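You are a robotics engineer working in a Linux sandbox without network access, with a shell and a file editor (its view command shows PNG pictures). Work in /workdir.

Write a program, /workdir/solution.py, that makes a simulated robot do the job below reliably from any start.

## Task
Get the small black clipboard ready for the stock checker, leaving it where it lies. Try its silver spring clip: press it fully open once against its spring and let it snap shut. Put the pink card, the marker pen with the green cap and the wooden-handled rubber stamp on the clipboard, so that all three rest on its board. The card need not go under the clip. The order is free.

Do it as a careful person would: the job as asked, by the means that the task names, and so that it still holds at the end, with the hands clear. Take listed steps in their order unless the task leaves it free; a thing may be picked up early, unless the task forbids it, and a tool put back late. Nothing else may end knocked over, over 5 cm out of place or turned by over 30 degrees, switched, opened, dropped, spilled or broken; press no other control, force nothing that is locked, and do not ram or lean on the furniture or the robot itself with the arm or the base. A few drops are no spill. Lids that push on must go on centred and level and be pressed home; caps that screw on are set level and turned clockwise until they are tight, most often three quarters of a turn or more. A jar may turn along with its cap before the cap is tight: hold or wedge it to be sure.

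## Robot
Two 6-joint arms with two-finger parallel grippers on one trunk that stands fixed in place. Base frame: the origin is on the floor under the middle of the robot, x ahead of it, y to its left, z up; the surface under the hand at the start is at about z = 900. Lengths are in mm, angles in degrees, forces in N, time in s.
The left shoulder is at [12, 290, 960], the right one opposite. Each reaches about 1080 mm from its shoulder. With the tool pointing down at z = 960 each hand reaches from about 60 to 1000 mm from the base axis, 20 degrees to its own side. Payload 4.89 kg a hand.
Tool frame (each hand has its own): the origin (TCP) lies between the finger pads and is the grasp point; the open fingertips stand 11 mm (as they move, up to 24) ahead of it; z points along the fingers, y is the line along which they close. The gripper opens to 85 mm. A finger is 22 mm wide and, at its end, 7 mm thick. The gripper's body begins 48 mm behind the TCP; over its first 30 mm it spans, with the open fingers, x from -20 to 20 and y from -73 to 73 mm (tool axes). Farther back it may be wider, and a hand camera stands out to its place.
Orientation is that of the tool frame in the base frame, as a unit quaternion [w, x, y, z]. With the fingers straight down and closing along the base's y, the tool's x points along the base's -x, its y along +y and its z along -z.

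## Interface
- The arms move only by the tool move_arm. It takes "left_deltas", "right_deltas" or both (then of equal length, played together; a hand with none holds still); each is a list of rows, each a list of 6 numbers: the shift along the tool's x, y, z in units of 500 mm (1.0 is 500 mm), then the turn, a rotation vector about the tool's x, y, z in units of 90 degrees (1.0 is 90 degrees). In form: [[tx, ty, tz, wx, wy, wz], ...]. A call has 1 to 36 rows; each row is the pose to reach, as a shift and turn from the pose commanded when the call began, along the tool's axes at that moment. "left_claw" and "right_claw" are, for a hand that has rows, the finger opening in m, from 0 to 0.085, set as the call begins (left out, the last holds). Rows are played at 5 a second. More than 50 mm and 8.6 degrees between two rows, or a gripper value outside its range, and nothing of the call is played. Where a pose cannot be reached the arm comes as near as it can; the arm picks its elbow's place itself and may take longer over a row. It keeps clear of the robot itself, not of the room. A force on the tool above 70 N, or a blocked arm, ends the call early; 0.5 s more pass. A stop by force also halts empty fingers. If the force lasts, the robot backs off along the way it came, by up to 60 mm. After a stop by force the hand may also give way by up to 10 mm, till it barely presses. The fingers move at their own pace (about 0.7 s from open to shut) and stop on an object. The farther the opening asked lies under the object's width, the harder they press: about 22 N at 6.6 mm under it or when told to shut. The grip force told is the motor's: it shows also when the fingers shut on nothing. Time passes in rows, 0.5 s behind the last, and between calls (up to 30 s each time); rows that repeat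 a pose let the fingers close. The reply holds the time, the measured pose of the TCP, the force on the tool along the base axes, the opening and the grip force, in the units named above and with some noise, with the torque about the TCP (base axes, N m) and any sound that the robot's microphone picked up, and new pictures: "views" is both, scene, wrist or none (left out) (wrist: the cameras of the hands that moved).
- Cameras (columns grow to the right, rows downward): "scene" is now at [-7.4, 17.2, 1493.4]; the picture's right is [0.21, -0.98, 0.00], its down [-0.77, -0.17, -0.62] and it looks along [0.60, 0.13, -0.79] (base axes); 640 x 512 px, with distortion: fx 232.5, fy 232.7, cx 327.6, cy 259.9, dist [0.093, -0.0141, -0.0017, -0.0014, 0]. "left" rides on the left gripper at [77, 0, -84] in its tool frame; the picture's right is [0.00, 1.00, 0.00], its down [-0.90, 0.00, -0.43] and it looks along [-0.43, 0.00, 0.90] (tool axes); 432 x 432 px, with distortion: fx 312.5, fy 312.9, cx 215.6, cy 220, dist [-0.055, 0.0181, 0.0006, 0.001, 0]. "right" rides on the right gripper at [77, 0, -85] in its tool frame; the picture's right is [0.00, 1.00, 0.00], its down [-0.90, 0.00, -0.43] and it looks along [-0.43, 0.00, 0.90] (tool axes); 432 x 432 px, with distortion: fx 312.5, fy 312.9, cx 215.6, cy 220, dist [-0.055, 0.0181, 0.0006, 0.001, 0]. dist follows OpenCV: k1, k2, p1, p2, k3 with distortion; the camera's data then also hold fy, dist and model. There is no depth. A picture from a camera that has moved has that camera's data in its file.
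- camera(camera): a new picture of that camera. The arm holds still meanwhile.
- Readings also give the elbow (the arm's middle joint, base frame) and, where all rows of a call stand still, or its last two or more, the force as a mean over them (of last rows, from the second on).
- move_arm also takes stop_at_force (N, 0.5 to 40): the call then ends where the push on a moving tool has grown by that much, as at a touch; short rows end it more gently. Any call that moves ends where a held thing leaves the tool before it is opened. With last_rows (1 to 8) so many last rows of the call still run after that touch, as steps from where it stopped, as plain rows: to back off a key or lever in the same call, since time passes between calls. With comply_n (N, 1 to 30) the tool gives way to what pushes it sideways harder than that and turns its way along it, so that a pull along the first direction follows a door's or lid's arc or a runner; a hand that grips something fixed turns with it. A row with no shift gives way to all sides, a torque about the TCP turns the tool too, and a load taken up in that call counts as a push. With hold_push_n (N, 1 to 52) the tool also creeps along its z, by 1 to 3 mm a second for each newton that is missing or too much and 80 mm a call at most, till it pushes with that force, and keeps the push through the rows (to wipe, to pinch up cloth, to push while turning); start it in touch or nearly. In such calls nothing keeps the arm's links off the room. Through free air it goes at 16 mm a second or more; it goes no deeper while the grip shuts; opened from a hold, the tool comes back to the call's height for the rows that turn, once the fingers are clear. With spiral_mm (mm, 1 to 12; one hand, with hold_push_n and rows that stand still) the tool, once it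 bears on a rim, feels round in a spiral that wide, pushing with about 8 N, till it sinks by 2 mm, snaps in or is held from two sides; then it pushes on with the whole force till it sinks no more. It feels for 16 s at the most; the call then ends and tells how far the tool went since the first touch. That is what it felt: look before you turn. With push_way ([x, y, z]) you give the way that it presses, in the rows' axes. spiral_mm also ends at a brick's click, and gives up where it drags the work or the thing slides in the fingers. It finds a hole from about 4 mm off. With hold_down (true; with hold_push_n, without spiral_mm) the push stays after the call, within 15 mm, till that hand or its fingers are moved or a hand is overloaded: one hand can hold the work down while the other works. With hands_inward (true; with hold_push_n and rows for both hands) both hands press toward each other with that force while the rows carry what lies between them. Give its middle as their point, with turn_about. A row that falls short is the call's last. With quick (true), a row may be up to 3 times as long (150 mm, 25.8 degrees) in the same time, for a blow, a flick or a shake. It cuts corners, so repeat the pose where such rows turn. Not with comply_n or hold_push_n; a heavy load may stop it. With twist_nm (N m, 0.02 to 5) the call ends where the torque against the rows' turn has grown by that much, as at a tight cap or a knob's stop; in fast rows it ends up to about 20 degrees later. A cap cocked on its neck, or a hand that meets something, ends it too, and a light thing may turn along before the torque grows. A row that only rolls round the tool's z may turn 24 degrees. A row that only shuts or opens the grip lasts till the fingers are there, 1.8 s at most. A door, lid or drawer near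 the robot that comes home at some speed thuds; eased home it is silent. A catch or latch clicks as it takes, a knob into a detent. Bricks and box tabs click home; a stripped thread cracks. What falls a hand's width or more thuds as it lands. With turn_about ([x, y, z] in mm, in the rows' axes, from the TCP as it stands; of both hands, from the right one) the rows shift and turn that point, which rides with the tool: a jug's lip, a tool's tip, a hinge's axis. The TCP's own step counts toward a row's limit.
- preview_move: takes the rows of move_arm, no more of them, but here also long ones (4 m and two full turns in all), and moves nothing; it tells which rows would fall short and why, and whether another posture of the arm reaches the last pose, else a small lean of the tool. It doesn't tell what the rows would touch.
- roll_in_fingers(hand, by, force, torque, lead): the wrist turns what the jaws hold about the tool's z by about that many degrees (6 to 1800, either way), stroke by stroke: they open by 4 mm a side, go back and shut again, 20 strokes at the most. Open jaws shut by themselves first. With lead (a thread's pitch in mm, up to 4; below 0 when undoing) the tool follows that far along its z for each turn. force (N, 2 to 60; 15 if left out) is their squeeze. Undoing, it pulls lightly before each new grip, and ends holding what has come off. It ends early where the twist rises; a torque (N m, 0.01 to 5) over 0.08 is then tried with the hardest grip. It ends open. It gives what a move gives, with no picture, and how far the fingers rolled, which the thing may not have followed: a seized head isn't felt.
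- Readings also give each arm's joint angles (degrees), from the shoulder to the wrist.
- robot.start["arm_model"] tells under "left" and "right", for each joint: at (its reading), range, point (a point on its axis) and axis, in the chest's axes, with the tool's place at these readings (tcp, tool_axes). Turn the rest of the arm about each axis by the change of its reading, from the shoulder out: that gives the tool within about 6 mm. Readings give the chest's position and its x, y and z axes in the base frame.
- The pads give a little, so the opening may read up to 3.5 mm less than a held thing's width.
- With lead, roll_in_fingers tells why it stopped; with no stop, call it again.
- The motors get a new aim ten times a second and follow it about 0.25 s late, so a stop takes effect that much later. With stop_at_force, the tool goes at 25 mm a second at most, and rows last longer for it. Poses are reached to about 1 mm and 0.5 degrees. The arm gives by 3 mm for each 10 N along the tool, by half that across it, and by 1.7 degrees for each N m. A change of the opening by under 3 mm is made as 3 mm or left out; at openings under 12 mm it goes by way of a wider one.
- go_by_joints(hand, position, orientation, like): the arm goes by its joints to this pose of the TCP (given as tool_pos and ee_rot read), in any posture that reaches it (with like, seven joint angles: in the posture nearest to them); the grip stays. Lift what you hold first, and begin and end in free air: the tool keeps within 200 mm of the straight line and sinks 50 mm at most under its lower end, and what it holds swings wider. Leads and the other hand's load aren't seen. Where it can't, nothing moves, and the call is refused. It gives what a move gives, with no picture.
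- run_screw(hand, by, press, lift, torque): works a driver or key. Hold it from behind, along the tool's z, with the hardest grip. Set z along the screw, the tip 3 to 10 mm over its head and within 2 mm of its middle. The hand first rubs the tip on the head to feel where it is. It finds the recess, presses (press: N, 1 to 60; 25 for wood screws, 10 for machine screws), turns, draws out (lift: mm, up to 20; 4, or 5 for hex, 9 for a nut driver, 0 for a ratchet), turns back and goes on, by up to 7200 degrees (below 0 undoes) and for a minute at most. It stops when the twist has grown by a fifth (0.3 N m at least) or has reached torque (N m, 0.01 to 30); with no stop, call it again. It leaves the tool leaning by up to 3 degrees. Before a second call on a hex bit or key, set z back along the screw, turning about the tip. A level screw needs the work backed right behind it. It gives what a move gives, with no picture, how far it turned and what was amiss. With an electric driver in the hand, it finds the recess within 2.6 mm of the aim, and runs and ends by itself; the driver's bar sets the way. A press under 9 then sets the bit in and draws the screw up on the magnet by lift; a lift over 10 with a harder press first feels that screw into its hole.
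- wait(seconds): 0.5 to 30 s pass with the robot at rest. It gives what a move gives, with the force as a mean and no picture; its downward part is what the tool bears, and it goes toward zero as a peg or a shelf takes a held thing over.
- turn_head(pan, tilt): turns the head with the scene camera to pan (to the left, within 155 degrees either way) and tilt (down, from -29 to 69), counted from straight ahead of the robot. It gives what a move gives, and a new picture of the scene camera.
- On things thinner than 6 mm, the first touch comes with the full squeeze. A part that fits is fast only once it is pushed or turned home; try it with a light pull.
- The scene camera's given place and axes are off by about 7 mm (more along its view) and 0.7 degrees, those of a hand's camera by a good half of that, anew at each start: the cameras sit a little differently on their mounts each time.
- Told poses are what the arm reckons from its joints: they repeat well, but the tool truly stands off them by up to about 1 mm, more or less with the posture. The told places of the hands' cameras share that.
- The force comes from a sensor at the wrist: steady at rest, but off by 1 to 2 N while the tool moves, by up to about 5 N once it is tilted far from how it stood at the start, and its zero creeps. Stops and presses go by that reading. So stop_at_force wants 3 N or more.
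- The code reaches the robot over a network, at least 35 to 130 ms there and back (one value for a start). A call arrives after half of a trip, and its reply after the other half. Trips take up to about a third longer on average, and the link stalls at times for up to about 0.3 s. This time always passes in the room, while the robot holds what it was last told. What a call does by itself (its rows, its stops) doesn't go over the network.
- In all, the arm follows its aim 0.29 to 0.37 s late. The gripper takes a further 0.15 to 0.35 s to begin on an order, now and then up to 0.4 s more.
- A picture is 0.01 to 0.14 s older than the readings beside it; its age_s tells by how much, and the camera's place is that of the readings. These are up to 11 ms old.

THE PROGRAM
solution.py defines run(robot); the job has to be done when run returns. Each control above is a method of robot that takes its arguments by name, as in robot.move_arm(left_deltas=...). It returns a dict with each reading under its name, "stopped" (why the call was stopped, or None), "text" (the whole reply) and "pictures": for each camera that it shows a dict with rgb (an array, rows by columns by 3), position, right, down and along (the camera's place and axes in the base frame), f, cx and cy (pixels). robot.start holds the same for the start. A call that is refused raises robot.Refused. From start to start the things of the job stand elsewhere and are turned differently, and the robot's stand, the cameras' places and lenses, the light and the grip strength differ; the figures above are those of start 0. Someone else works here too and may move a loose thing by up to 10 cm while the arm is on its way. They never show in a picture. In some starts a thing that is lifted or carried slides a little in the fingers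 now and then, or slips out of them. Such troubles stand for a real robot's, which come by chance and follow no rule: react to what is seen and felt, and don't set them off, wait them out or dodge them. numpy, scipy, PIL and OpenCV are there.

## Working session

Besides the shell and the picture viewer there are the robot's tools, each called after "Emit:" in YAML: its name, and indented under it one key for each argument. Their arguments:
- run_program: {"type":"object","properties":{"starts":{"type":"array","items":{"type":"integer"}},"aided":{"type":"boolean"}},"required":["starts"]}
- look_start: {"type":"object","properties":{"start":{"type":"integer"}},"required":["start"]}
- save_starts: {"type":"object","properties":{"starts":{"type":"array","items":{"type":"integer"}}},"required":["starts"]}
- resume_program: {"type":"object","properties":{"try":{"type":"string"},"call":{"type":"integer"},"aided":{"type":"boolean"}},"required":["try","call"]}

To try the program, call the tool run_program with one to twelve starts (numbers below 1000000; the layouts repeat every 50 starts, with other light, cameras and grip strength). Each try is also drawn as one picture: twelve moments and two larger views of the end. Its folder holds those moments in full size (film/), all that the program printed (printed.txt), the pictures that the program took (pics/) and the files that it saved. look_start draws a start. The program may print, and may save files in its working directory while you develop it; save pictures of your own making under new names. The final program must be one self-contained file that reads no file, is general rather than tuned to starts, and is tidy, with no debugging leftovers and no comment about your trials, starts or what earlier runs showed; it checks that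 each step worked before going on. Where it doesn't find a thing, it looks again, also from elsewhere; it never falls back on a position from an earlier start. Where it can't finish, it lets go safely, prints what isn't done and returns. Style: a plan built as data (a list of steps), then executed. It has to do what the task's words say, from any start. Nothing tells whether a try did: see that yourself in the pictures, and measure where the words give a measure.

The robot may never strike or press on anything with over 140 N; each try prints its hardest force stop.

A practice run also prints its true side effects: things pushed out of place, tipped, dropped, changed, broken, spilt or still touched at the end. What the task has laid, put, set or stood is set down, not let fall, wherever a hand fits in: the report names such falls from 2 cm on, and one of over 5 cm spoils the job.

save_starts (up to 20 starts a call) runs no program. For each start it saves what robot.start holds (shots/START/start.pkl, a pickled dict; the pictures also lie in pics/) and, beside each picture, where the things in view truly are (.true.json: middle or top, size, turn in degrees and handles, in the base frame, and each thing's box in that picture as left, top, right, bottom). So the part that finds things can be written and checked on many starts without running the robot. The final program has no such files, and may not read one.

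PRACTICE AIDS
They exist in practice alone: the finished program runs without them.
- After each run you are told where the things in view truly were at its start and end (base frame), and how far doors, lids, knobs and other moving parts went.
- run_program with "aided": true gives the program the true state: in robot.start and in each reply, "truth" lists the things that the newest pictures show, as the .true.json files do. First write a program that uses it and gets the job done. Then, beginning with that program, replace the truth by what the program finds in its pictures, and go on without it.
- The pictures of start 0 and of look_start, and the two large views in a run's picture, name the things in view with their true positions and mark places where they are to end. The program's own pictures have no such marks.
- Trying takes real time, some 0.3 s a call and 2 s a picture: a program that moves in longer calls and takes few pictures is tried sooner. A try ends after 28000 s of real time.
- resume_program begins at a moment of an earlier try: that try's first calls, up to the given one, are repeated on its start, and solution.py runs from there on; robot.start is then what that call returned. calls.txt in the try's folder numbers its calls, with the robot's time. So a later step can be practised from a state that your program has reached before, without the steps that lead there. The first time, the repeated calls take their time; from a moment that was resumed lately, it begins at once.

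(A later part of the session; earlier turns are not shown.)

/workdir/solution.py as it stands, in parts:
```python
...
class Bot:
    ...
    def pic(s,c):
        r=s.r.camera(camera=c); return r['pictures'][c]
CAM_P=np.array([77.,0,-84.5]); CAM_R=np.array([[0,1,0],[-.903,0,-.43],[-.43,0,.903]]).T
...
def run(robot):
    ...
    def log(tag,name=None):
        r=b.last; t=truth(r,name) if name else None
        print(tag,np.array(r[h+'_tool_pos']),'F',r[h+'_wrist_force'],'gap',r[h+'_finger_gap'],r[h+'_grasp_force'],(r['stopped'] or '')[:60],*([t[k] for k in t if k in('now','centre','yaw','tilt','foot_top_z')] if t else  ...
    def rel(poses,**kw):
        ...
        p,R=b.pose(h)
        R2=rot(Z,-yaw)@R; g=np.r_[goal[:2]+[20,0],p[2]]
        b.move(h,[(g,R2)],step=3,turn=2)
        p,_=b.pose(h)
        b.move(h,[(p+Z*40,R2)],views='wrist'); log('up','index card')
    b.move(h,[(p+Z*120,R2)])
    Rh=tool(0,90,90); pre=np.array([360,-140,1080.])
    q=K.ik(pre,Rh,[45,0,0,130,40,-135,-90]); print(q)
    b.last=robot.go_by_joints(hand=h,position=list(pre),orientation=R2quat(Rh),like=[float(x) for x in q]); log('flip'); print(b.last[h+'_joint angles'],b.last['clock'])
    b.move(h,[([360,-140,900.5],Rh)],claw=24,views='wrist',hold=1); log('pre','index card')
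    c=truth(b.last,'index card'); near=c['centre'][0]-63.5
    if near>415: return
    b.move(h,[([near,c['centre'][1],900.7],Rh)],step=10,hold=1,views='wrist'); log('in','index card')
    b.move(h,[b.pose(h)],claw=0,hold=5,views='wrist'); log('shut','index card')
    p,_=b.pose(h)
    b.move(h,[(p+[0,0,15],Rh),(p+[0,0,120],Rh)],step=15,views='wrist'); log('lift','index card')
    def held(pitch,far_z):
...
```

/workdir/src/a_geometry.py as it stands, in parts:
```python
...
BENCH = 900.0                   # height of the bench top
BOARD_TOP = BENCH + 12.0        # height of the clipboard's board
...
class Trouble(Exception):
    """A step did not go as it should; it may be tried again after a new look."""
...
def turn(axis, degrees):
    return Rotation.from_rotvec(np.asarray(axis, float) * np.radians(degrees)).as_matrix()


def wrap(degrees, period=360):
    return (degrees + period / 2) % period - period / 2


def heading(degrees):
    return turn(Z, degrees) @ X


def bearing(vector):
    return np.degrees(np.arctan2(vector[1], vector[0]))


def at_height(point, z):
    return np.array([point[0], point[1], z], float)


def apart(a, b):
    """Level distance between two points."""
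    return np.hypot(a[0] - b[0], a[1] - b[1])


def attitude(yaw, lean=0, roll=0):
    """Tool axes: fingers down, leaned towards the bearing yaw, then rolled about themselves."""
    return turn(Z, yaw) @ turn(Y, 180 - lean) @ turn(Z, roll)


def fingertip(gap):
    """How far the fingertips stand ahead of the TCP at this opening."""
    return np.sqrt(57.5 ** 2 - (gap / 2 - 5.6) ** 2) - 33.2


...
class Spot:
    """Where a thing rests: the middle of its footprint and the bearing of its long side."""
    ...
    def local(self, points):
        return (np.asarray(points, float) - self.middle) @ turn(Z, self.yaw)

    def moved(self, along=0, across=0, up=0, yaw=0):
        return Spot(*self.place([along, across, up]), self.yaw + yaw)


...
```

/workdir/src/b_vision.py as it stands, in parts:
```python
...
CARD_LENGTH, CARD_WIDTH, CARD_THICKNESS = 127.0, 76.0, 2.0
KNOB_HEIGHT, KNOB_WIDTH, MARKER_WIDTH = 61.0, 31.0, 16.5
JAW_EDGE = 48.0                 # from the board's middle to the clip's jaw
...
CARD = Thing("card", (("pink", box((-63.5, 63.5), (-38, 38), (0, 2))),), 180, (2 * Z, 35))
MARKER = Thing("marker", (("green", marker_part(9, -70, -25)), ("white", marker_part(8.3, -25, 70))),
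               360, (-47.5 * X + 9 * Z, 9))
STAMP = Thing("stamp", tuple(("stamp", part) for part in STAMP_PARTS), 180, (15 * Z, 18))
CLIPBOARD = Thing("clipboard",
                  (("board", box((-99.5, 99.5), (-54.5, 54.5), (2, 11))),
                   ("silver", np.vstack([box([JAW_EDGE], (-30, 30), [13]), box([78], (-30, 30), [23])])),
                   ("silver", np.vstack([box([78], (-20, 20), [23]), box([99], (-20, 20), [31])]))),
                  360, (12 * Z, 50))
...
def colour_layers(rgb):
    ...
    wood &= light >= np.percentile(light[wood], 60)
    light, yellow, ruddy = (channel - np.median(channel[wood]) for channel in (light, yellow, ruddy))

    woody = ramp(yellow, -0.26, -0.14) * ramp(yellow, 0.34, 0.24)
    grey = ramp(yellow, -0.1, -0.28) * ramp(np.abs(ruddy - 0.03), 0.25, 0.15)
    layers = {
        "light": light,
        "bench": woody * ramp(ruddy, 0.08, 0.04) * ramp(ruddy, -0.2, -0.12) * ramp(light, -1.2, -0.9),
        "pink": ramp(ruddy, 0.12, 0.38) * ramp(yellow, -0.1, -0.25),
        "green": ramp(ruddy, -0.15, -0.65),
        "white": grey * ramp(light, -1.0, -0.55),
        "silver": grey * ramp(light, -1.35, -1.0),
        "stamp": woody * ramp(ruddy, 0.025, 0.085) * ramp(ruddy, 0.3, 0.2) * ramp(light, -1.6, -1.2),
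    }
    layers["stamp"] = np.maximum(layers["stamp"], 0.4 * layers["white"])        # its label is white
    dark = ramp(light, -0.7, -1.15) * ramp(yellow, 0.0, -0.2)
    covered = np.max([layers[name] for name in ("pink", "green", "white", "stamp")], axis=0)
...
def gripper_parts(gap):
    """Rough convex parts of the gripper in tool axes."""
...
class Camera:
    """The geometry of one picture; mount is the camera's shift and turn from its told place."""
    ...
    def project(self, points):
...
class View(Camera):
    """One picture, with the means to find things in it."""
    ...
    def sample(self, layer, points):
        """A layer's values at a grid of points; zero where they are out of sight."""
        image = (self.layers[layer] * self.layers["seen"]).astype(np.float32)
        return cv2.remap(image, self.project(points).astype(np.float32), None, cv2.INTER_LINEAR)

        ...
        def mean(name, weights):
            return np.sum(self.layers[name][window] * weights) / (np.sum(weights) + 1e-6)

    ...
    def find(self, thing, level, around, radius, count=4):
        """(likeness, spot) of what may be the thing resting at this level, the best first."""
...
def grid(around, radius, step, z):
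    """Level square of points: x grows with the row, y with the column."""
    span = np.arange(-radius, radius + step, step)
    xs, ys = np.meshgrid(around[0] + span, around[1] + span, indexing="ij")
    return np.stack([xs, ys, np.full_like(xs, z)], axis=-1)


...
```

```bash
cd /workdir; sed -i 's/"pink": ramp(ruddy, 0.12, 0.38) \* ramp(yellow, -0.1, -0.25),/"pink": ramp(ruddy, 0.1, 0.3) * ramp(yellow, -0.18, -0.42),/' src/b_vision.py
cat > src/c_arm.py <<'E'
# ---------------------------------------------------------------- the arms

CAMERA_AT = np.array([77.0, 0.0, -84.5])        # a hand camera's place in tool axes
SIGHT_LINE = turn(Y, -17) @ Z                   # its line of sight that passes well clear of the fingers
CLEAR_HEIGHT = BENCH + 165                      # the TCP travels no lower between tasks
JOINTS = [0, 1, 3, 4, 5, 6]                     # the readings that belong to real joints
WRIST_ON_TOP = [45, 0, 0, 130, 40, -135, -90]   # posture in which the right hand can lie level, low down


class Arm:
    """One arm with its gripper and camera. A pose is a pair: TCP position, tool axes."""

    def __init__(self, robot, side):
        self.robot, self.side, self.reading = robot, side, robot.start
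        self.model = robot.start["arm_model"][side]
        self.chest = np.array(robot.start["chest position"])
        self.base = self.chest + self.model["point"][0]
        self.parking = np.array([400.0, 1.15 * self.base[1], 1160.0])
        self.mount = np.zeros(6)
        self.holding = False

    def read(self, name):
        return self.reading[f"{self.side}_{name}"]

    @property
    def position(self):
        return np.array(self.read("tool_pos"), float)

    @property
    def axes(self):
        w, x, y, z = self.read("ee_rot")
        return Rotation.from_quat([x, y, z, w]).as_matrix()

    @property
    def gap(self):
        return self.read("finger_gap")

    def outward(self, point):
        return bearing(point - self.base)

    def can_reach(self, *poses):
        """Whether the arm, in its usual posture, gets to these poses with some room to spare."""
        start, limits = np.array(self.model["at"], float), np.array(self.model["range"], float)[JOINTS]
        points, ways = self.chest + self.model["point"], np.array(self.model["axis"])

        def miss(angles, position, axes):
            place, frame = self.chest + self.model["tcp"], np.array(self.model["tool_axes"]).T
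            for joint, angle in zip(JOINTS[::-1], angles[::-1]):
                swing = turn(ways[joint], angle - start[joint])
                place, frame = points[joint] + swing @ (place - points[joint]), swing @ frame
            return np.r_[place - position, 200 * (frame - axes).ravel()]

        spare = np.array([3, 3, 18, 3, 3, 3])
        bounds = (limits[:, 0] + spare, limits[:, 1] - 3)
        seed = np.clip(start[JOINTS], bounds[0] + 1, bounds[1] - 1)
        return all(least_squares(miss, seed, bounds=bounds, args=pose, max_nfev=30).cost < 1 for pose in poses)

    def play(self, poses, gap=None, **options):
        """One call of move_arm, a row for each pose; gives the reason if it was stopped."""
        position, axes = self.position, self.axes
        options[f"{self.side}_deltas"] = [
            np.r_[(p - position) @ axes / 500, Rotation.from_matrix(axes.T @ a).as_rotvec(degrees=True) / 90].tolist()
            for p, a in poses]
        if gap is not None:
            options[f"{self.side}_claw"] = gap / 1000
        self.reading = self.robot.move_arm(**options)
        return self.reading["stopped"]

    def rows(self, poses, pace, spin):
        rows, position, axes = [], self.position, self.axes
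        for goal, goal_axes in poses:
            swing = Rotation.from_matrix(axes.T @ goal_axes).as_rotvec(degrees=True)
            count = int(max(np.linalg.norm(goal - position) / pace, np.linalg.norm(swing) / spin)) + 1
            rows += [(position + (goal - position) * share, axes @ turn(swing, share))
                     for share in np.arange(1, count + 1) / count]
            position, axes = goal, goal_axes
        return rows + rows[-1:]

    def move(self, *poses, pace=40, spin=7, gap=None, touch=None):
        """Go through the poses at `pace` mm a row. With `touch` (N), tell whether a touch ended the move."""
        rows = self.rows(poses, pace, spin)
        for first in range(0, len(rows), 36):
            stopped = self.play(rows[first:first + 36], gap, **({"stop_at_force": touch} if touch else {}))
            if stopped and touch and "as much as was asked" in stopped:
                return True
            if stopped and "left the tool" in stopped and not self.holding:
                return self.move(poses[-1], pace=pace, spin=spin, touch=touch)
            if self.holding and (self.gap < 1 or stopped and "left the tool" in stopped):
                self.holding = False
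                raise Trouble("it slipped out of the fingers")
            if stopped:
                raise Trouble(f"the {self.side} arm was {stopped}")
        if np.linalg.norm(self.position - poses[-1][0]) > 12:
            raise Trouble(f"the {self.side} arm fell short")
        return False

    def shift(self, offset, **options):
        return self.move((self.position + offset, self.axes), **options)

    def press(self, depth):
        """Aim this much lower; against something firm the arm's give turns that into a steady push."""
        stopped = self.play([(self.position - depth * Z, self.axes)] * 3)
        if stopped:
            raise Trouble(f"the {self.side} arm was {stopped}")

    def grip(self, gap):
        self.holding = False
        self.play([(self.position, self.axes)] * 6, gap)

    def rise(self):
        if self.position[2] < CLEAR_HEIGHT - 5:
            top = at_height(self.position, CLEAR_HEIGHT)
            inwards = -heading(self.outward(top))
            backs = [back for back in (0, 20, 40) if self.can_reach((top + back * inwards, self.axes))] + [60]
            self.move((top + backs[0] * inwards, self.axes), pace=25)

    def travel(self, position, axes, gap=None):
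        """Go to a pose over everything on the bench, never turning the long way round."""
        self.rise()
        over = at_height(position, max(position[2], CLEAR_HEIGHT))
        poses = [(over, axes)] + ([(position, axes)] if position[2] < over[2] else [])
        if np.dot(self.axes[:, 1], axes[:, 1]) < -0.5:
            poses.insert(0, ((self.position + over) / 2, attitude(0, 20)))
        self.move(*poses, gap=gap)

    def park(self):
        if np.linalg.norm(self.position - self.parking) > 20:
            self.travel(self.parking, attitude(0), gap=85)

    def change_posture(self, position, axes, like):
        x, y, z, w = Rotation.from_matrix(axes).as_quat().tolist()
        self.reading = self.robot.go_by_joints(hand=self.side, position=position.tolist(),
                                               orientation=[w, x, y, z], like=list(like))
        if np.linalg.norm(self.position - position) > 12:
            raise Trouble(f"the {self.side} arm did not change its posture")

    def picture(self):
        self.reading = self.robot.camera(camera=self.side)
        hidden = [part @ self.axes.T + self.position for part in gripper_parts(self.gap)]
        return View(self.reading["pictures"][self.side], self.mount, hidden)

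    def look_at(self, point, yaw, lean=-5, distance=260):
        """Picture of a point from the bearing yaw, with the tool leaned further if it must be to get there."""
        outward = self.outward(point)
        for more, swing in product(range(0, 50, 10), (yaw, (yaw + outward) / 2)):
            axes = attitude(swing, lean + more)
            sight = axes @ SIGHT_LINE
            touching = point - axes @ CAMERA_AT
            pose = touching - sight * max(distance, (CLEAR_HEIGHT - touching[2]) / -sight[2]), axes
            if self.can_reach(pose):
                self.travel(*pose, gap=85)
                return self.picture()
        raise Trouble(f"the {self.side} hand cannot look there")


E
cat > src/d_job.py <<'E'
# ---------------------------------------------------------------- what is known of the bench

ALIKE = 0.5                     # the likeness from which a thing counts as seen
NAMES = {}


class Job:
    """The two arms, and where things were last seen."""

    def __init__(self, robot):
        self.robot = robot
        self.left, self.right = Arm(robot, "left"), Arm(robot, "right")
        self.seen = {}          # thing -> Spot
        self.edge = None        # a Spot on the bench's front edge, heading into the bench

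    def take(self, arm):
        """Have the other arm make room for this one."""
        (self.left if arm is self.right else self.right).park()
        return arm

    def nearer_arm(self, point):
        return self.take(self.left if point[1] > 0 else self.right)

    def survey(self, pan=0):
        self.left.park()
        self.right.park()
        return View(self.robot.turn_head(pan=pan, tilt=42)["pictures"]["scene"])

    def inside_edge(self, point):
        return self.edge.local(point)[0]

    def on_board(self, spot, margin=0):
        if CLIPBOARD not in self.seen:
            return False
        along, across, _ = self.seen[CLIPBOARD].local(spot.middle)
        return abs(along) < 100 - margin and abs(across) < 55 - margin

    def level(self, thing, spot):
        return BOARD_TOP if thing is not CLIPBOARD and self.on_board(spot) else BENCH

    def sightings(self, view, thing, around, radius, least, count=4):
        """Spots on the bench or the board where the view may show the thing, the best first."""
        found = []
        for likeness, spot in view.find(thing, BENCH, around, radius, count):
            if self.level(thing, spot) != BENCH:
                spot = fit([view], thing, replace(spot, z=BOARD_TOP))
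                likeness = view.likeness(thing, spot)
            if likeness > least and self.inside_edge(spot.middle) > -15:
                found.append((likeness, spot))
        return [spot for _, spot in sorted(found, key=lambda entry: -entry[0])]

    def places_to_look(self, thing):
        """Where it was last seen, then what the head makes out, then all over the bench."""
        if thing in self.seen:
            yield self.seen[thing].middle
        for spot in self.sightings(self.survey(), thing, self.edge.place([320, 0, 0]) * [1, 0, 1], 620, 0.3, 12)[:4]:
            yield spot.middle
        for y, depth in product((400, 150, -100, -350), (110, 330, 520)):
            yield np.array([self.edge.x + depth, y, BENCH])

    def locate(self, thing, arm=None):
        """Find a thing and measure it in two hand pictures from different sides."""
        for point in self.places_to_look(thing):
            eye = self.take(arm) if arm else self.nearer_arm(point)
            for _ in range(3):
                yaw = np.clip(eye.outward(point), -30, 30) if thing is not CLIPBOARD else 0
                first = eye.look_at(point, yaw + 25)
                found = self.sightings(first, thing, point, 220, ALIKE - 0.1)
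                if not found:
                    break
                point, aimed = found[0].middle, apart(found[0].middle, point) < 50
                if aimed:
                    spot = self.measure([first, eye.look_at(point, yaw - 25, lean=15)], thing, found[0])
                    if spot:
                        self.seen[thing] = spot
                        return spot
        self.seen.pop(thing, None)
        raise Trouble(f"the {thing.name} is nowhere to be seen")

    def measure(self, views, thing, guess):
        """The spot on which the views agree, if there is one; it may lie on top of something low."""
        spot = fit(views, thing, guess)
        if thing not in (CARD, CLIPBOARD):
            free = fit(views, thing, spot, free_height=True)
            spot = free if 5 < free.z - spot.z < 40 else spot
        return spot if min(view.likeness(thing, spot) for view in views) > ALIKE else None

    def free_spot(self, wish, room, allowed=lambda points: True):
        """The point nearest to `wish` that has `room` mm of bare bench all round, or else the roomiest."""
        view = self.take(self.right).look_at(wish, 0, distance=400)
        points = grid(wish, 260, 4, BENCH)
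        bare = np.maximum(view.sample("bench", points), view.sample("pink", points))
        bare = (cv2.medianBlur(bare, 5) > 0.4) & (self.edge.local(points)[..., 0] > 0)
        space = 4 * cv2.distanceTransform(np.pad(bare, 1).astype(np.uint8), cv2.DIST_L2, 5)[1:-1, 1:-1]
        merit = 10 * np.minimum(space, room) - np.linalg.norm(points - wish, axis=-1)
        best = np.unravel_index(np.argmax(np.where(allowed(points), merit, -np.inf)), merit.shape)
        if space[best] < 0.6 * room:
            raise Trouble("there is no free place on the bench")
        return points[best]

    def let_go(self):
        """After trouble: set down what is held, open the fingers and get both hands clear."""
        for arm in (self.left, self.right):
            arm.reading = self.robot.wait(seconds=0.5)
            level = arm.read("joint angles")[5] < 0
            if arm.holding:
                arm.shift((BENCH - arm.position[2]) * Z, pace=4, touch=4)
            if arm.gap < 70:
                arm.grip(arm.gap + 14)
            if level:
                arm.shift(-45 * heading(bearing(arm.axes[:, 2])), pace=10)
                stand_wrist_up(self)
            arm.rise()


# ---------------------------------------------------------------- getting one's bearings

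def front_edge(view, guess, span):
    """The straight line near the guess where lit bench gives way to the dark below it."""
    depths = np.arange(-span - 10, span + 70, 1.0)
    strip = np.stack(np.meshgrid(depths, np.arange(-150, 151, 6.0), [0.0], indexing="ij"), axis=-1)[:, :, 0]
    lines = []
    for yaw in np.arange(-10, 10.1, 0.5):
        points = guess.moved(yaw=yaw).place(strip)
        light, bench, seen = (view.sample(layer, points) for layer in ("light", "bench", "seen"))
        step = np.clip(light[8:] - light[:-8], -0.5, 1) * (seen[8:] * seen[:-8] > 0.99)
        behind = np.array([bench[row + 8:row + 68].mean() for row in range(len(step) - 60)])
        merit = step.mean(axis=1)[:len(behind)] * behind
        row = np.argmax(cv2.blur(merit, (1, 5)))
        lines.append((merit[row], guess.moved(yaw=yaw).moved(depths[row + 4])))
    merit, line = max(lines, key=lambda entry: entry[0])
    if merit < 0.1:
        raise Trouble("the bench's edge is not to be seen")
    return line


def find_edge(job):
    rough = front_edge(job.survey(), Spot(450.0, -150.0, BENCH), 200)
    view = job.right.look_at(rough.place([80, 0, 0]), 0, lean=-10, distance=300)
    job.edge = front_edge(view, rough, 70)


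def learn_camera(job, side, thing):
    """Work out how a hand camera really sits, from pictures of one thing taken from five sides."""
    arm = getattr(job, side)
    spot = job.locate(thing, arm)
    outward = np.clip(arm.outward(spot.middle), -20, 20)
    ends = np.array([[-40, 0, thing.blob[0][2]], [40, 0, thing.blob[0][2]]])
    shots, marks = [], []
    for swing, lean in ((-65, -10), (-45, 25), (0, 5), (45, 25), (65, -10)):
        view = arm.look_at(spot.middle, outward + swing, lean)
        here = fit([view], thing, spot)
        if view.likeness(thing, here) > ALIKE:
            shots.append(view.shot)
            marks.append(view.project(here.place(ends)))

    def misses(values):
        points = spot.moved(values[6], values[7], 0, values[8]).place(ends)
        pixels = [Camera(shot, values[:6]).project(points) - mark for shot, mark in zip(shots, marks)]
        return np.r_[np.ravel(pixels) / 0.5, values[:6] / [3, 3, 4, 0.3, 0.3, 0.3]]

    result = least_squares(misses, np.zeros(9))
    if len(shots) < 4 or np.abs(result.fun[:-6]).max() > 5:
        raise Trouble(f"the pictures of the {thing.name} do not agree")
    arm.mount = result.x[:6]


# ---------------------------------------------------------------- the clip

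def try_clip(job):
    """Push the clip's lever down to its stop with the shut fingers, then whip them away."""
    board = job.locate(CLIPBOARD, job.right)
    arm, axes = job.right, attitude(board.yaw, 10)

    def fingers_at(height):
        return board.place([92, 0, height]) - axes @ [11, 0, fingertip(0)], axes

    arm.travel(*fingers_at(70), gap=0)
    arm.move(fingers_at(40), pace=10)
    touched = arm.move(fingers_at(20), pace=2, touch=3)
    top = arm.position[2]
    if not touched or not fingers_at(23)[0][2] < top < fingers_at(37)[0][2]:
        raise Trouble("the clip's lever is not where it was seen")
    unloaded = arm.read("wrist_force")[2]
    arm.press(16)
    for _ in range(8):
        before = arm.position[2]
        arm.press(3)
        push, at_stop = arm.read("wrist_force")[2] - unloaded, before - arm.position[2] < 0.4
        if at_stop and push > 22 or push > 45:
            break
    travel = top - arm.position[2]
    arm.play([(arm.position + 70 * Z - 15 * heading(board.yaw), axes)] * 3, quick=True)
    if not (at_stop and 6 < travel < 14):
        raise Trouble("the clip did not open fully")


# ---------------------------------------------------------------- the card

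OVERHANG = 40.0                 # how far the card is drawn out over the bench's edge
CARD_SLOT = (-50.0, -19.0)      # the card's middle on the board


def slide_card(job, card, goal, behind=0.0, yaw=None):
    """Press two fingertips on the card, `behind` its middle, and draw it slowly to the goal."""
    arm, gap = job.right, 45
    goal = replace(goal, yaw=card.yaw + wrap(goal.yaw - card.yaw, 180))
    yaw = card.yaw if yaw is None else yaw
    touch = card.place([behind, 0, CARD_THICKNESS + fingertip(gap)])
    arm.travel(touch + 45 * Z, attitude(yaw), gap=gap)
    view = arm.picture()
    again = fit([view], CARD, card)
    if apart(again.middle, card.middle) > 5 or view.likeness(CARD, again) < ALIKE:
        return
    arm.move((touch + 7 * Z, attitude(yaw)), pace=10)
    if not arm.move((touch - 6 * Z, attitude(yaw)), pace=2, touch=3):
        raise Trouble("the fingers did not meet the card")
    arm.press(7)
    end = at_height(goal.place([behind, 0, 0]), arm.position[2])
    arm.move((end, attitude(yaw + goal.yaw - card.yaw)), pace=3, spin=2)
    arm.shift(30 * Z, pace=8)
    job.seen[CARD] = goal


def look_at_card(job, facing):
    """The card's spot, with its long side counted towards the bearing `facing`."""
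    card = job.locate(CARD, job.right)
    return replace(card, yaw=facing + wrap(card.yaw - facing, 180))


def draw_card_out(job):
    """Bring the card to the bench's edge, end on and partly over it."""
    edge = job.edge
    ready = Spot(*job.free_spot(edge.place([80, 0, 0]), 76, lambda points: abs(points[..., 1] + 145) < 36), edge.yaw)
    across = edge.local(ready.middle)[1]
    goal = edge.moved(CARD_LENGTH / 2 - OVERHANG, across)
    for _ in range(8):
        card = look_at_card(job, edge.yaw)
        deep, aside, _ = goal.local(card.middle)
        askew = card.yaw - edge.yaw
        if abs(deep) < 5 and abs(aside) < 20 and abs(askew) < 5:
            return card
        if abs(aside) < 35 and abs(askew) < 25:
            slide_card(job, card, goal, behind=22)
        else:
            slide_card(job, card, ready, yaw=edge.yaw + wrap(askew, 90))
    raise Trouble("the card would not come to the bench's edge")


def stand_wrist_up(job):
    """From the level posture back to the usual one."""
    arm = job.right
    high = at_height(arm.position, BENCH + 220)
    back = np.array([job.edge.x, -180, high[2]])
    arm.move((high, arm.axes), (back, arm.axes), pace=30)
    arm.change_posture(back, attitude(0), arm.model["at"])


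def pinch_card(job, card):
    """Take the overhanging end by its faces, with the hand level."""
    arm, axes = job.right, attitude(card.yaw, 90, 90)
    end = card.place([-CARD_LENGTH / 2, 0, CARD_THICKNESS / 2 + 0.5])
    before = end - 45 * axes[:, 2]
    arm.travel(at_height(end, BENCH + 220) + 40 * axes[:, 2], attitude(0), gap=24)
    arm.change_posture(at_height(before, BENCH + 220), axes, WRIST_ON_TOP)
    arm.move((before, axes), pace=25)
    if arm.move((end, axes), pace=4, touch=6):
        raise Trouble("the fingers met something before the card")
    arm.grip(0)
    if not 1 < arm.gap < 5:
        raise Trouble("the card is not between the fingers")
    arm.holding = True
    arm.move((end + 12 * Z, axes), pace=5)


def ease_card_down(job, slot):
    """Set the card's far end on the board, then lower the near end on the under finger and draw that away."""
    arm, gap = job.right, 18

    def tilted(pitch):
        return attitude(slot.yaw, 90 - pitch, 90)

    def far_end_at(along, height):
        return slot.place([CARD_LENGTH / 2 + along, 0, height]) - CARD_LENGTH * tilted(22)[:, 2], tilted(22)

    def under_tip_at(along, height, pitch):
        tip = slot.place([along - CARD_LENGTH / 2, 0, height])
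        return tip - tilted(pitch) @ [0, -gap / 2, fingertip(gap)], tilted(pitch)

    over_bench = arm.position + 75 * arm.axes[:, 2] + 60 * Z
    arm.move((over_bench, attitude(bearing(arm.axes[:, 2]), 68, 90)), far_end_at(-110, 18), far_end_at(0, 18),
             pace=15, spin=4)
    arm.move(far_end_at(0, 1.8), pace=3, touch=5)
    arm.grip(gap)
    arm.move(under_tip_at(19.5, 23, 30), under_tip_at(11.5, 12, 38), under_tip_at(5.5, 5, 46),
             under_tip_at(-2.5, 2, 48), under_tip_at(-20, 2, 48), pace=3, spin=2.5)
    arm.move(under_tip_at(-45, 40, 48), pace=15)


def lay_card(job):
    board = job.locate(CLIPBOARD, job.right)
    slot = board.moved(*CARD_SLOT, BOARD_TOP - BENCH)
    card = look_at_card(job, board.yaw)
    if not job.on_board(card):
        pinch_card(job, draw_card_out(job))
        job.seen[CARD] = slot
        ease_card_down(job, slot)
        stand_wrist_up(job)
        card = look_at_card(job, board.yaw)
    for _ in range(4):
        if not job.on_board(card):
            raise Trouble("the card is not on the board")
        along, across, _ = slot.local(card.middle)
        if abs(along) < 3 and abs(across) < 4 and abs(card.yaw - slot.yaw) < 3:
            return
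        slide_card(job, card, slot, yaw=card.yaw - 90)
        card = look_at_card(job, board.yaw)
    if not job.on_board(card, margin=15):
        raise Trouble("the card is not well on the board")


# ---------------------------------------------------------------- the marker and the stamp

CARRY_HEIGHT = 40.0             # a carried thing's underside above the bench
LANE = 110.0                    # things are carried across the bench this far behind its edge


@dataclass(frozen=True)
class Hold:
    """A way to hold a thing, in the thing's own axes."""
    point: np.ndarray
    yaw: float
    lean: float
    width: float
    opening: float

    def pose(self, spot):
        return spot.place(self.point), attitude(spot.yaw + self.yaw, self.lean)

    def hover(self, spot):
        position, axes = self.pose(spot)
        return position - 60 * axes[:, 2], axes


def stamp_hold(yaw, lean):
    """By the knob, which lies well within the pads."""
    return Hold(KNOB_HEIGHT * Z - 3 * attitude(yaw, lean)[:, 2], yaw, lean, KNOB_WIDTH, 60)


def marker_hold(along, yaw):
    """Across the barrel, with the fingertips just clear of what it lies on."""
    return Hold(np.array([along, 0, 3.2 + fingertip(MARKER_WIDTH)]), yaw, 0, MARKER_WIDTH, 38)


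def workable(arm, hold, *spots):
    return all(arm.can_reach(hold.hover(spot), hold.pose(spot.moved(up=CARRY_HEIGHT))) for spot in spots)


def pick(job, arm, thing, spot, hold):
    """Take a thing, checking from just above it and again with the fingers round it that it is still there."""
    def check(tolerance):
        view = arm.picture()
        now = fit([view], thing, spot)
        if apart(now.middle, spot.middle) > tolerance or view.likeness(thing, now) < ALIKE - 0.15:
            raise Trouble(f"the {thing.name} is no longer where it was")
        return replace(now, yaw=spot.yaw + wrap(now.yaw - spot.yaw, thing.period))

    job.take(arm).travel(*hold.hover(spot), gap=hold.opening)
    spot = check(8)
    if arm.move(hold.hover(spot), hold.pose(spot), pace=5, touch=6):
        raise Trouble(f"the fingers met something on the way to the {thing.name}")
    check(6)
    arm.grip(0)
    if abs(arm.gap - hold.width + 1) > 4.5:
        raise Trouble(f"the fingers did not get the {thing.name}")
    arm.holding = True
    return spot


def carry(job, arm, thing, hold, start, route, goal):
    """Lift the held thing a little, take it along the route and set it down by feel."""
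    height = max(BENCH + CARRY_HEIGHT, start.z + 25)
    try:
        arm.move(hold.pose(replace(start, z=height)), pace=8)
        arm.move(*(hold.pose(replace(spot, z=height)) for spot in route + [goal]), pace=22, spin=5)
        expected, view = replace(goal, z=height), arm.picture()
        held = fit([view], thing, expected, free_height=True)
        position, axes = hold.pose(goal)
        if view.likeness(thing, held) > ALIKE - 0.15:
            correction = turn(Z, wrap(goal.yaw - held.yaw, thing.period))
            position, axes = goal.middle + correction @ (arm.position - held.middle), correction @ arm.axes
        arm.move((at_height(position, arm.position[2]), axes), (position + 12 * Z, axes), pace=8)
        if not arm.move((position - 10 * Z, axes), pace=1.5, touch=3):
            raise Trouble(f"the {thing.name} did not come to rest")
    finally:
        job.seen[thing] = Spot(*at_height(arm.position, goal.z), goal.yaw)
    arm.grip(arm.gap + 12)
    arm.shift(40 * Z, pace=8)
    job.seen[thing] = goal
    arm.rise()


def lane_route(job, start, end):
    """Spots that lead to the lane along the front of the bench, and along it while the thing is turned."""
    (depth, first, _), (_, last, _) = job.edge.local([start.middle, end.middle])
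    if abs(last - first) < 150:
        return [replace(start, yaw=(start.yaw + end.yaw) / 2)]
    return [Spot(*job.edge.place([LANE, first + share * (last - first), 0]), start.yaw + share * (end.yaw - start.yaw))
            for share in (0, 0.45, 0.9)]


def bring_over(job, thing, aside):
    """If a thing lies on the left, hand it over: the left hand sets it down in front of the clipboard."""
    spot = job.locate(thing)
    if spot.y <= 0:
        return
    front = job.edge.local(job.seen[CLIPBOARD].place([-100, 0, 0]))[1]
    point = job.free_spot(job.edge.place([100, front + aside, 0]), 80)
    arm, spot = job.left, job.locate(thing, job.left)
    if thing is STAMP:
        holds = [stamp_hold(arm.outward(spot.middle) - spot.yaw, lean) for lean in range(0, 60, 5)]
    else:
        spot = replace(spot, yaw=wrap(spot.yaw + 20) - 20)
        holds = [marker_hold(0, 0 if abs(spot.yaw) < 125 else -180 * np.sign(spot.yaw))]
    for hold in holds:
        goal = Spot(*point, arm.outward(point) - hold.yaw)
        if workable(arm, hold, spot, goal):
            spot = pick(job, arm, thing, spot, hold)
            return carry(job, arm, thing, hold, spot, lane_route(job, spot, goal), goal)
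    raise Trouble(f"the {thing.name} is out of reach")


def slot_for(job, thing):
    """Bare board for the thing: the marker beside the card, the stamp between the card and the clip."""
    board = job.seen[CLIPBOARD]
    corners = np.array([[CARD_LENGTH / 2 - 13, -CARD_WIDTH / 2, 0], [CARD_LENGTH / 2, CARD_WIDTH / 2, 0]])
    card = job.seen[CARD] if CARD in job.seen and job.on_board(job.seen[CARD]) else board.moved(*CARD_SLOT)
    far, left, _ = board.local(card.place(CARD.parts[0][1])).max(axis=0)
    if thing is MARKER:
        return board.moved(-26, np.clip(left + 12, 31, 37), BOARD_TOP - BENCH)
    return board.moved(np.clip((far + JAW_EDGE) / 2, 26, JAW_EDGE - 17), -18, BOARD_TOP - BENCH, 90)


def put_on_board(job, thing, aside):
    bring_over(job, thing, aside)
    arm, board = job.right, job.locate(CLIPBOARD, job.right)
    spot, goal = job.locate(thing, arm), slot_for(job, thing)
    if not job.on_board(spot, margin=12):
        if thing is STAMP:
            spot = replace(spot, yaw=goal.yaw + wrap(spot.yaw - goal.yaw, 180))
            hold = stamp_hold(-90, 0)
        elif abs(wrap(spot.yaw)) < 125:
            hold = marker_hold(40, 0)
        else:
            spot, goal = replace(spot, yaw=spot.yaw % 360), goal.moved(yaw=180)
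            hold = marker_hold(-40, -180)
        if not workable(arm, hold, spot, goal):
            raise Trouble(f"the {thing.name} is out of reach")
        spot = pick(job, arm, thing, spot, hold)
        entry = Spot(*board.place([-185, board.local(goal.middle)[1], 0]), goal.yaw)
        carry(job, arm, thing, hold, spot, lane_route(job, spot, entry) + [entry], goal)
        if not job.on_board(job.locate(thing, arm), margin=8):
            raise Trouble(f"the {thing.name} is not on the board")


# ---------------------------------------------------------------- the plan

@dataclass(frozen=True)
class Step:
    name: str
    action: object
    arguments: tuple = ()
    tries: int = 5


PLAN = [
    Step("find the bench's edge", find_edge),
    Step("learn the left camera", learn_camera, ("left", MARKER)),
    Step("learn the right camera", learn_camera, ("right", CARD)),
    Step("try the clip", try_clip, tries=3),
    Step("lay the card on the board", lay_card),
    Step("bring the stamp over", bring_over, (STAMP, -95)),
    Step("put the marker on the board", put_on_board, (MARKER, 60)),
    Step("put the stamp on the board", put_on_board, (STAMP, -60)),
]


def perform(job, step):
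    for _ in range(step.tries):
        try:
            step.action(job, *step.arguments)
            return True
        except (Trouble, job.robot.Refused) as trouble:
            print(f"{step.name}: {trouble}")
            job.let_go()
    return False


def run(robot):
    job = Job(robot)
    undone = [step.name for step in PLAN if not perform(job, step)]
    job.left.park()
    job.right.park()
    print("Not done: " + "; ".join(undone) if undone else "The clipboard is ready.")
E
cat > dev/tail.py <<'E'


# ======== development wrapper
import time as _t, traceback as _tb, pickle as _pk, builtins as _b
np.set_printoptions(precision=1, suppress=True, linewidth=200)
_LOG=open('log.txt','w')
def _log(*a): _b.print(*a,file=_LOG,flush=True)
def print(*a): _b.print(*a); _log('##',*a)
_TR={}
class _Spy:
    def __init__(s,r): s.r=r; s.start=r.start; s.Refused=r.Refused; s.n=0; s.note(r.start); s.clock=0
    def note(s,rep):
        for t in rep.get('truth') or []: _TR[t['name']]=t
        s.clock=rep.get('clock',0)
    def __getattr__(s,name):
        def f(**k):
            rep=getattr(s.r,name)(**k); s.n+=1; s.note(rep)
            heard=[l for l in rep['text'].split('\n') if 'heard' in l]
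            if heard or (rep['stopped'] and 'as was asked' not in rep['stopped']): _log('   !',s.n,s.clock,heard,(rep['stopped'] or '')[:110])
            return rep
        return f
def _true(th):
    n={'card':'index card','clipboard':'small clipboard','marker':'marker pen'}.get(th.name,'rubber stamp'); t=_TR.get(n)
    if not t: return None
    c=np.array(t['centre'],float); z=t['foot_top_z'][0]
    if n=='marker pen':
        d=c-np.array(_TR['marker cap']['centre']); c=c-7.3*d/np.linalg.norm(d); return Spot(c[0],c[1],z,bearing(d))
    return Spot(c[0],c[1],z,t['yaw']+(90 if n=='small clipboard' else 0))
def _s(sp): return 'None' if sp is None else f'({sp.x:.1f},{sp.y:.1f},{sp.z:.1f},{sp.yaw:.1f})'
def _err(th,sp):
    t=_true(th)
    return '' if t is None or sp is None else f'err({sp.x-t.x:.1f},{sp.y-t.y:.1f},{sp.z-t.z:.1f},{wrap(sp.yaw-t.yaw,th.period):.1f})'
_R=[None]
_measure=Job.measure
def _m(s,views,th,g):
    sp=_measure(s,views,th,g); _log('  ',_R[0].n,'measure',th.name,_s(sp),[round(v.likeness(th,sp or g),2) for v in views],_err(th,sp)); return sp
Job.measure=_m
_fit=fit
def fit(views,th,sp,free_height=False):
    r=_fit(views,th,sp,free_height); who=__import__('sys')._getframe(1).f_code.co_name
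    if who in('check','carry','slide_card','hold_in_hand'): _log('  ',_R[0].n,who,th.name,_s(r),'d',r.middle-sp.middle,round(wrap(r.yaw-sp.yaw,th.period),1),round(views[0].likeness(th,r),2),_err(th,r))
    return r
_ls=least_squares
def least_squares(f,x0,**k):
    r=_ls(f,x0,**k)
    if len(x0)==9: _log('   calib',np.round(r.x,2).tolist(),'n',len(r.fun),'max res',round(np.abs(r.fun[:-6]).max(),1))
    return r
_fe=front_edge
def front_edge(*a):
    r=_fe(*a); _log('   edge',_s(r)); return r
_fs=Job.free_spot
def _f(s,*a,**k):
    r=_fs(s,*a,**k); _log('   free',a[0],r); return r
Job.free_spot=_f
_press=Arm.press
def _p(s,d):
    _press(s,d); _log('     press',d,s.position,s.read('wrist_force'))
Arm.press=_p
_grip=Arm.grip
def _g(s,d):
    _grip(s,d); _log('    ',_R[0].n,'grip',round(d),s.position,s.gap,s.read('grasp_force'))
Arm.grip=_g
_perform=perform
def perform(job,step):
    _log(_R[0].n,_R[0].clock,step.name); return _perform(job,step)
_run=run
def run(robot):
    _R[0]=_Spy(robot)
    try: _run(_R[0])
    except Exception: _log(_tb.format_exc()); raise
    _log('end',_R[0].n,_R[0].clock,'cpu',round(_t.process_time()))
E
cat > dev/build.sh <<'E'
cd /workdir; cat src/a_geometry.py src/b_vision.py src/c_arm.py src/d_job.py > solution.py; [ "$1" = final ] || cat dev/tail.py >> solution.py; python3 -m py_compile solution.py; rm -rf __pycache__
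E
sh dev/build.sh
```

```text
(no output)
```

Emit:
run_program:
  starts: [0]
  aided: true

```text
start 0: the program crashed; ended at 9 s after 5 calls; force stops 0; side effects: none; picture: runs/010_start0/film.png
truly, at the start (base frame, mm): small clipboard clip middle [859.0, -241.0, 920.0], turned to -0.0 degrees (shut 0.0, open 25.0); index card middle [556.0, -154.0, 901.0], turned 157.0 degrees; small clipboard middle [785.0, -225.0, 909.0], turned -102.0 degrees; marker pen middle [630.0, 277.0, 908.0], turned 0.0 degrees; rubber stamp middle [728.0, 375.0, 939.0], turned 73.0 degrees; sachet middle [564.0, 136.0, 908.0]; white label roll middle [743.0, -369.0, 958.0], turned -90.0 degrees; white label roll middle [707.0, -453.0, 958.0], turned -90.0 degrees; sachet middle [594.0, 26.0, 908.0]; low open carton middle [730.0, -412.0, 952.0], turned -107.0 degrees; marker cap middle [630.0, 222.0, 910.0], turned 0.0 degrees; label roll middle [688.0, 60.0, 937.0], turned -80.0 degrees; label roll middle [765.0, -105.0, 929.0], turned -70.0 degrees; handwritten note middle [555.0, -615.0, 900.0], its own corners [[520.0, -541.0, 901.0], [493.0, -668.0, 900.0], [590.0, -689.0, 900.0], [617.0, -562.0, 900.0]], 100% lying open; label roll middle [778.0, 5.0, 929.0], turned -20.0 degrees
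truly, at the end (base frame, mm): small clipboard clip middle [859.0, -241.0, 920.0], turned to -0.0 degrees (shut 0.0, open 25.0); index card middle [556.0, -154.0, 901.0], turned 157.0 degrees; small clipboard middle [785.0, -225.0, 909.0], turned -102.0 degrees; marker pen middle [630.0, 277.0, 908.0], turned 0.0 degrees; rubber stamp middle [728.0, 375.0, 939.0], turned 73.0 degrees; sachet middle [594.0, 26.0, 908.0]; label roll middle [765.0, -105.0, 929.0], turned -70.0 degrees; label roll middle [688.0, 60.0, 937.0], turned -80.0 degrees; white label roll middle [743.0, -369.0, 958.0], turned -90.0 degrees; label roll middle [778.0, 5.0, 929.0], turned -20.0 degrees; sachet middle [564.0, 136.0, 908.0]; low open carton middle [730.0, -412.0, 952.0], turned -107.0 degrees; white label roll middle [707.0, -453.0, 958.0], turned -90.0 degrees; marker cap middle [502.0, 750.0, 910.0], turned -90.0 degrees; marker pen middle [557.0, 750.0, 908.0], turned -90.0 degrees; wad of clear bags middle [890.0, 3.0, 963.0]
truly, parts that move: small clipboard clip turns from 0 (shut) to 25 (open) degrees: -0 at the start, -0 to -0 on the way, -0 at the end
Traceback (most recent call last):
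  File "solution.py", line 1028, in run
    try: _run(_R[0])
         ~~~~^^^^^^^
  File "solution.py", line 956, in run
    undone = [step.name for step in PLAN if not perform(job, step)]
                                                ~~~~~~~^^^^^^^^^^^
  File "solution.py", line 1024, in perform
    _log(_R[0].n,_R[0].clock,step.name); return _perform(job,step)
                                                ~~~~~~~~^^^^^^^^^^
  File "solution.py", line 946, in perform
    step.action(job, *step.arguments)
    ~~~~~~~~~~~^^^^^^^^^^^^^^^^^^^^^^
  File "solution.py", line 594, in find_edge
    view = job.right.look_at(rough.place([80, 0, 0]), 0, lean=-10, distance=300)
  File "solution.py", line 452, in look_at
    return self.picture()
           ~~~~~~~~~~~~^^
  File "solution.py", line 439, in picture
    hidden = [part @ self.axes.T + self.position for part in gripper_parts(self.gap)]
                                                                           ^^^^^^^^
  File "solution.py", line 336, in gap
    return self.read("finger_gap")
           ~~~~~~~~~^^^^^^^^^^^^^^
  File "solution.py", line 323, in read
    return self.reading[f"{self.side}_{name}"]
           ~~~~~~~~~~~~^^^^^^^^^^^^^^^^^^^^^^^
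KeyError: 'right_finger_gap'
```

```bash
cd /workdir; d=$(ls -d runs/* | tail -1); cat $d/log.txt
```

```text
0 0 find the bench's edge
   edge (425.0,-149.6,900.0,-1.0)
Traceback (most recent call last):
  File "solution.py", line 1028, in run
    try: _run(_R[0])
         ~~~~^^^^^^^
  File "solution.py", line 956, in run
    undone = [step.name for step in PLAN if not perform(job, step)]
                                                ~~~~~~~^^^^^^^^^^^
  File "solution.py", line 1024, in perform
    _log(_R[0].n,_R[0].clock,step.name); return _perform(job,step)
                                                ~~~~~~~~^^^^^^^^^^
  File "solution.py", line 946, in perform
    step.action(job, *step.arguments)
    ~~~~~~~~~~~^^^^^^^^^^^^^^^^^^^^^^
  File "solution.py", line 594, in find_edge
    view = job.right.look_at(rough.place([80, 0, 0]), 0, lean=-10, distance=300)
  File "solution.py", line 452, in look_at
    return self.picture()
           ~~~~~~~~~~~~^^
  File "solution.py", line 439, in picture
    hidden = [part @ self.axes.T + self.position for part in gripper_parts(self.gap)]
                                                                           ^^^^^^^^
  File "solution.py", line 336, in gap
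    return self.read("finger_gap")
           ~~~~~~~~~^^^^^^^^^^^^^^
  File "solution.py", line 323, in read
    return self.reading[f"{self.side}_{name}"]
           ~~~~~~~~~~~~^^^^^^^^^^^^^^^^^^^^^^^
KeyError: 'right_finger_gap'
```

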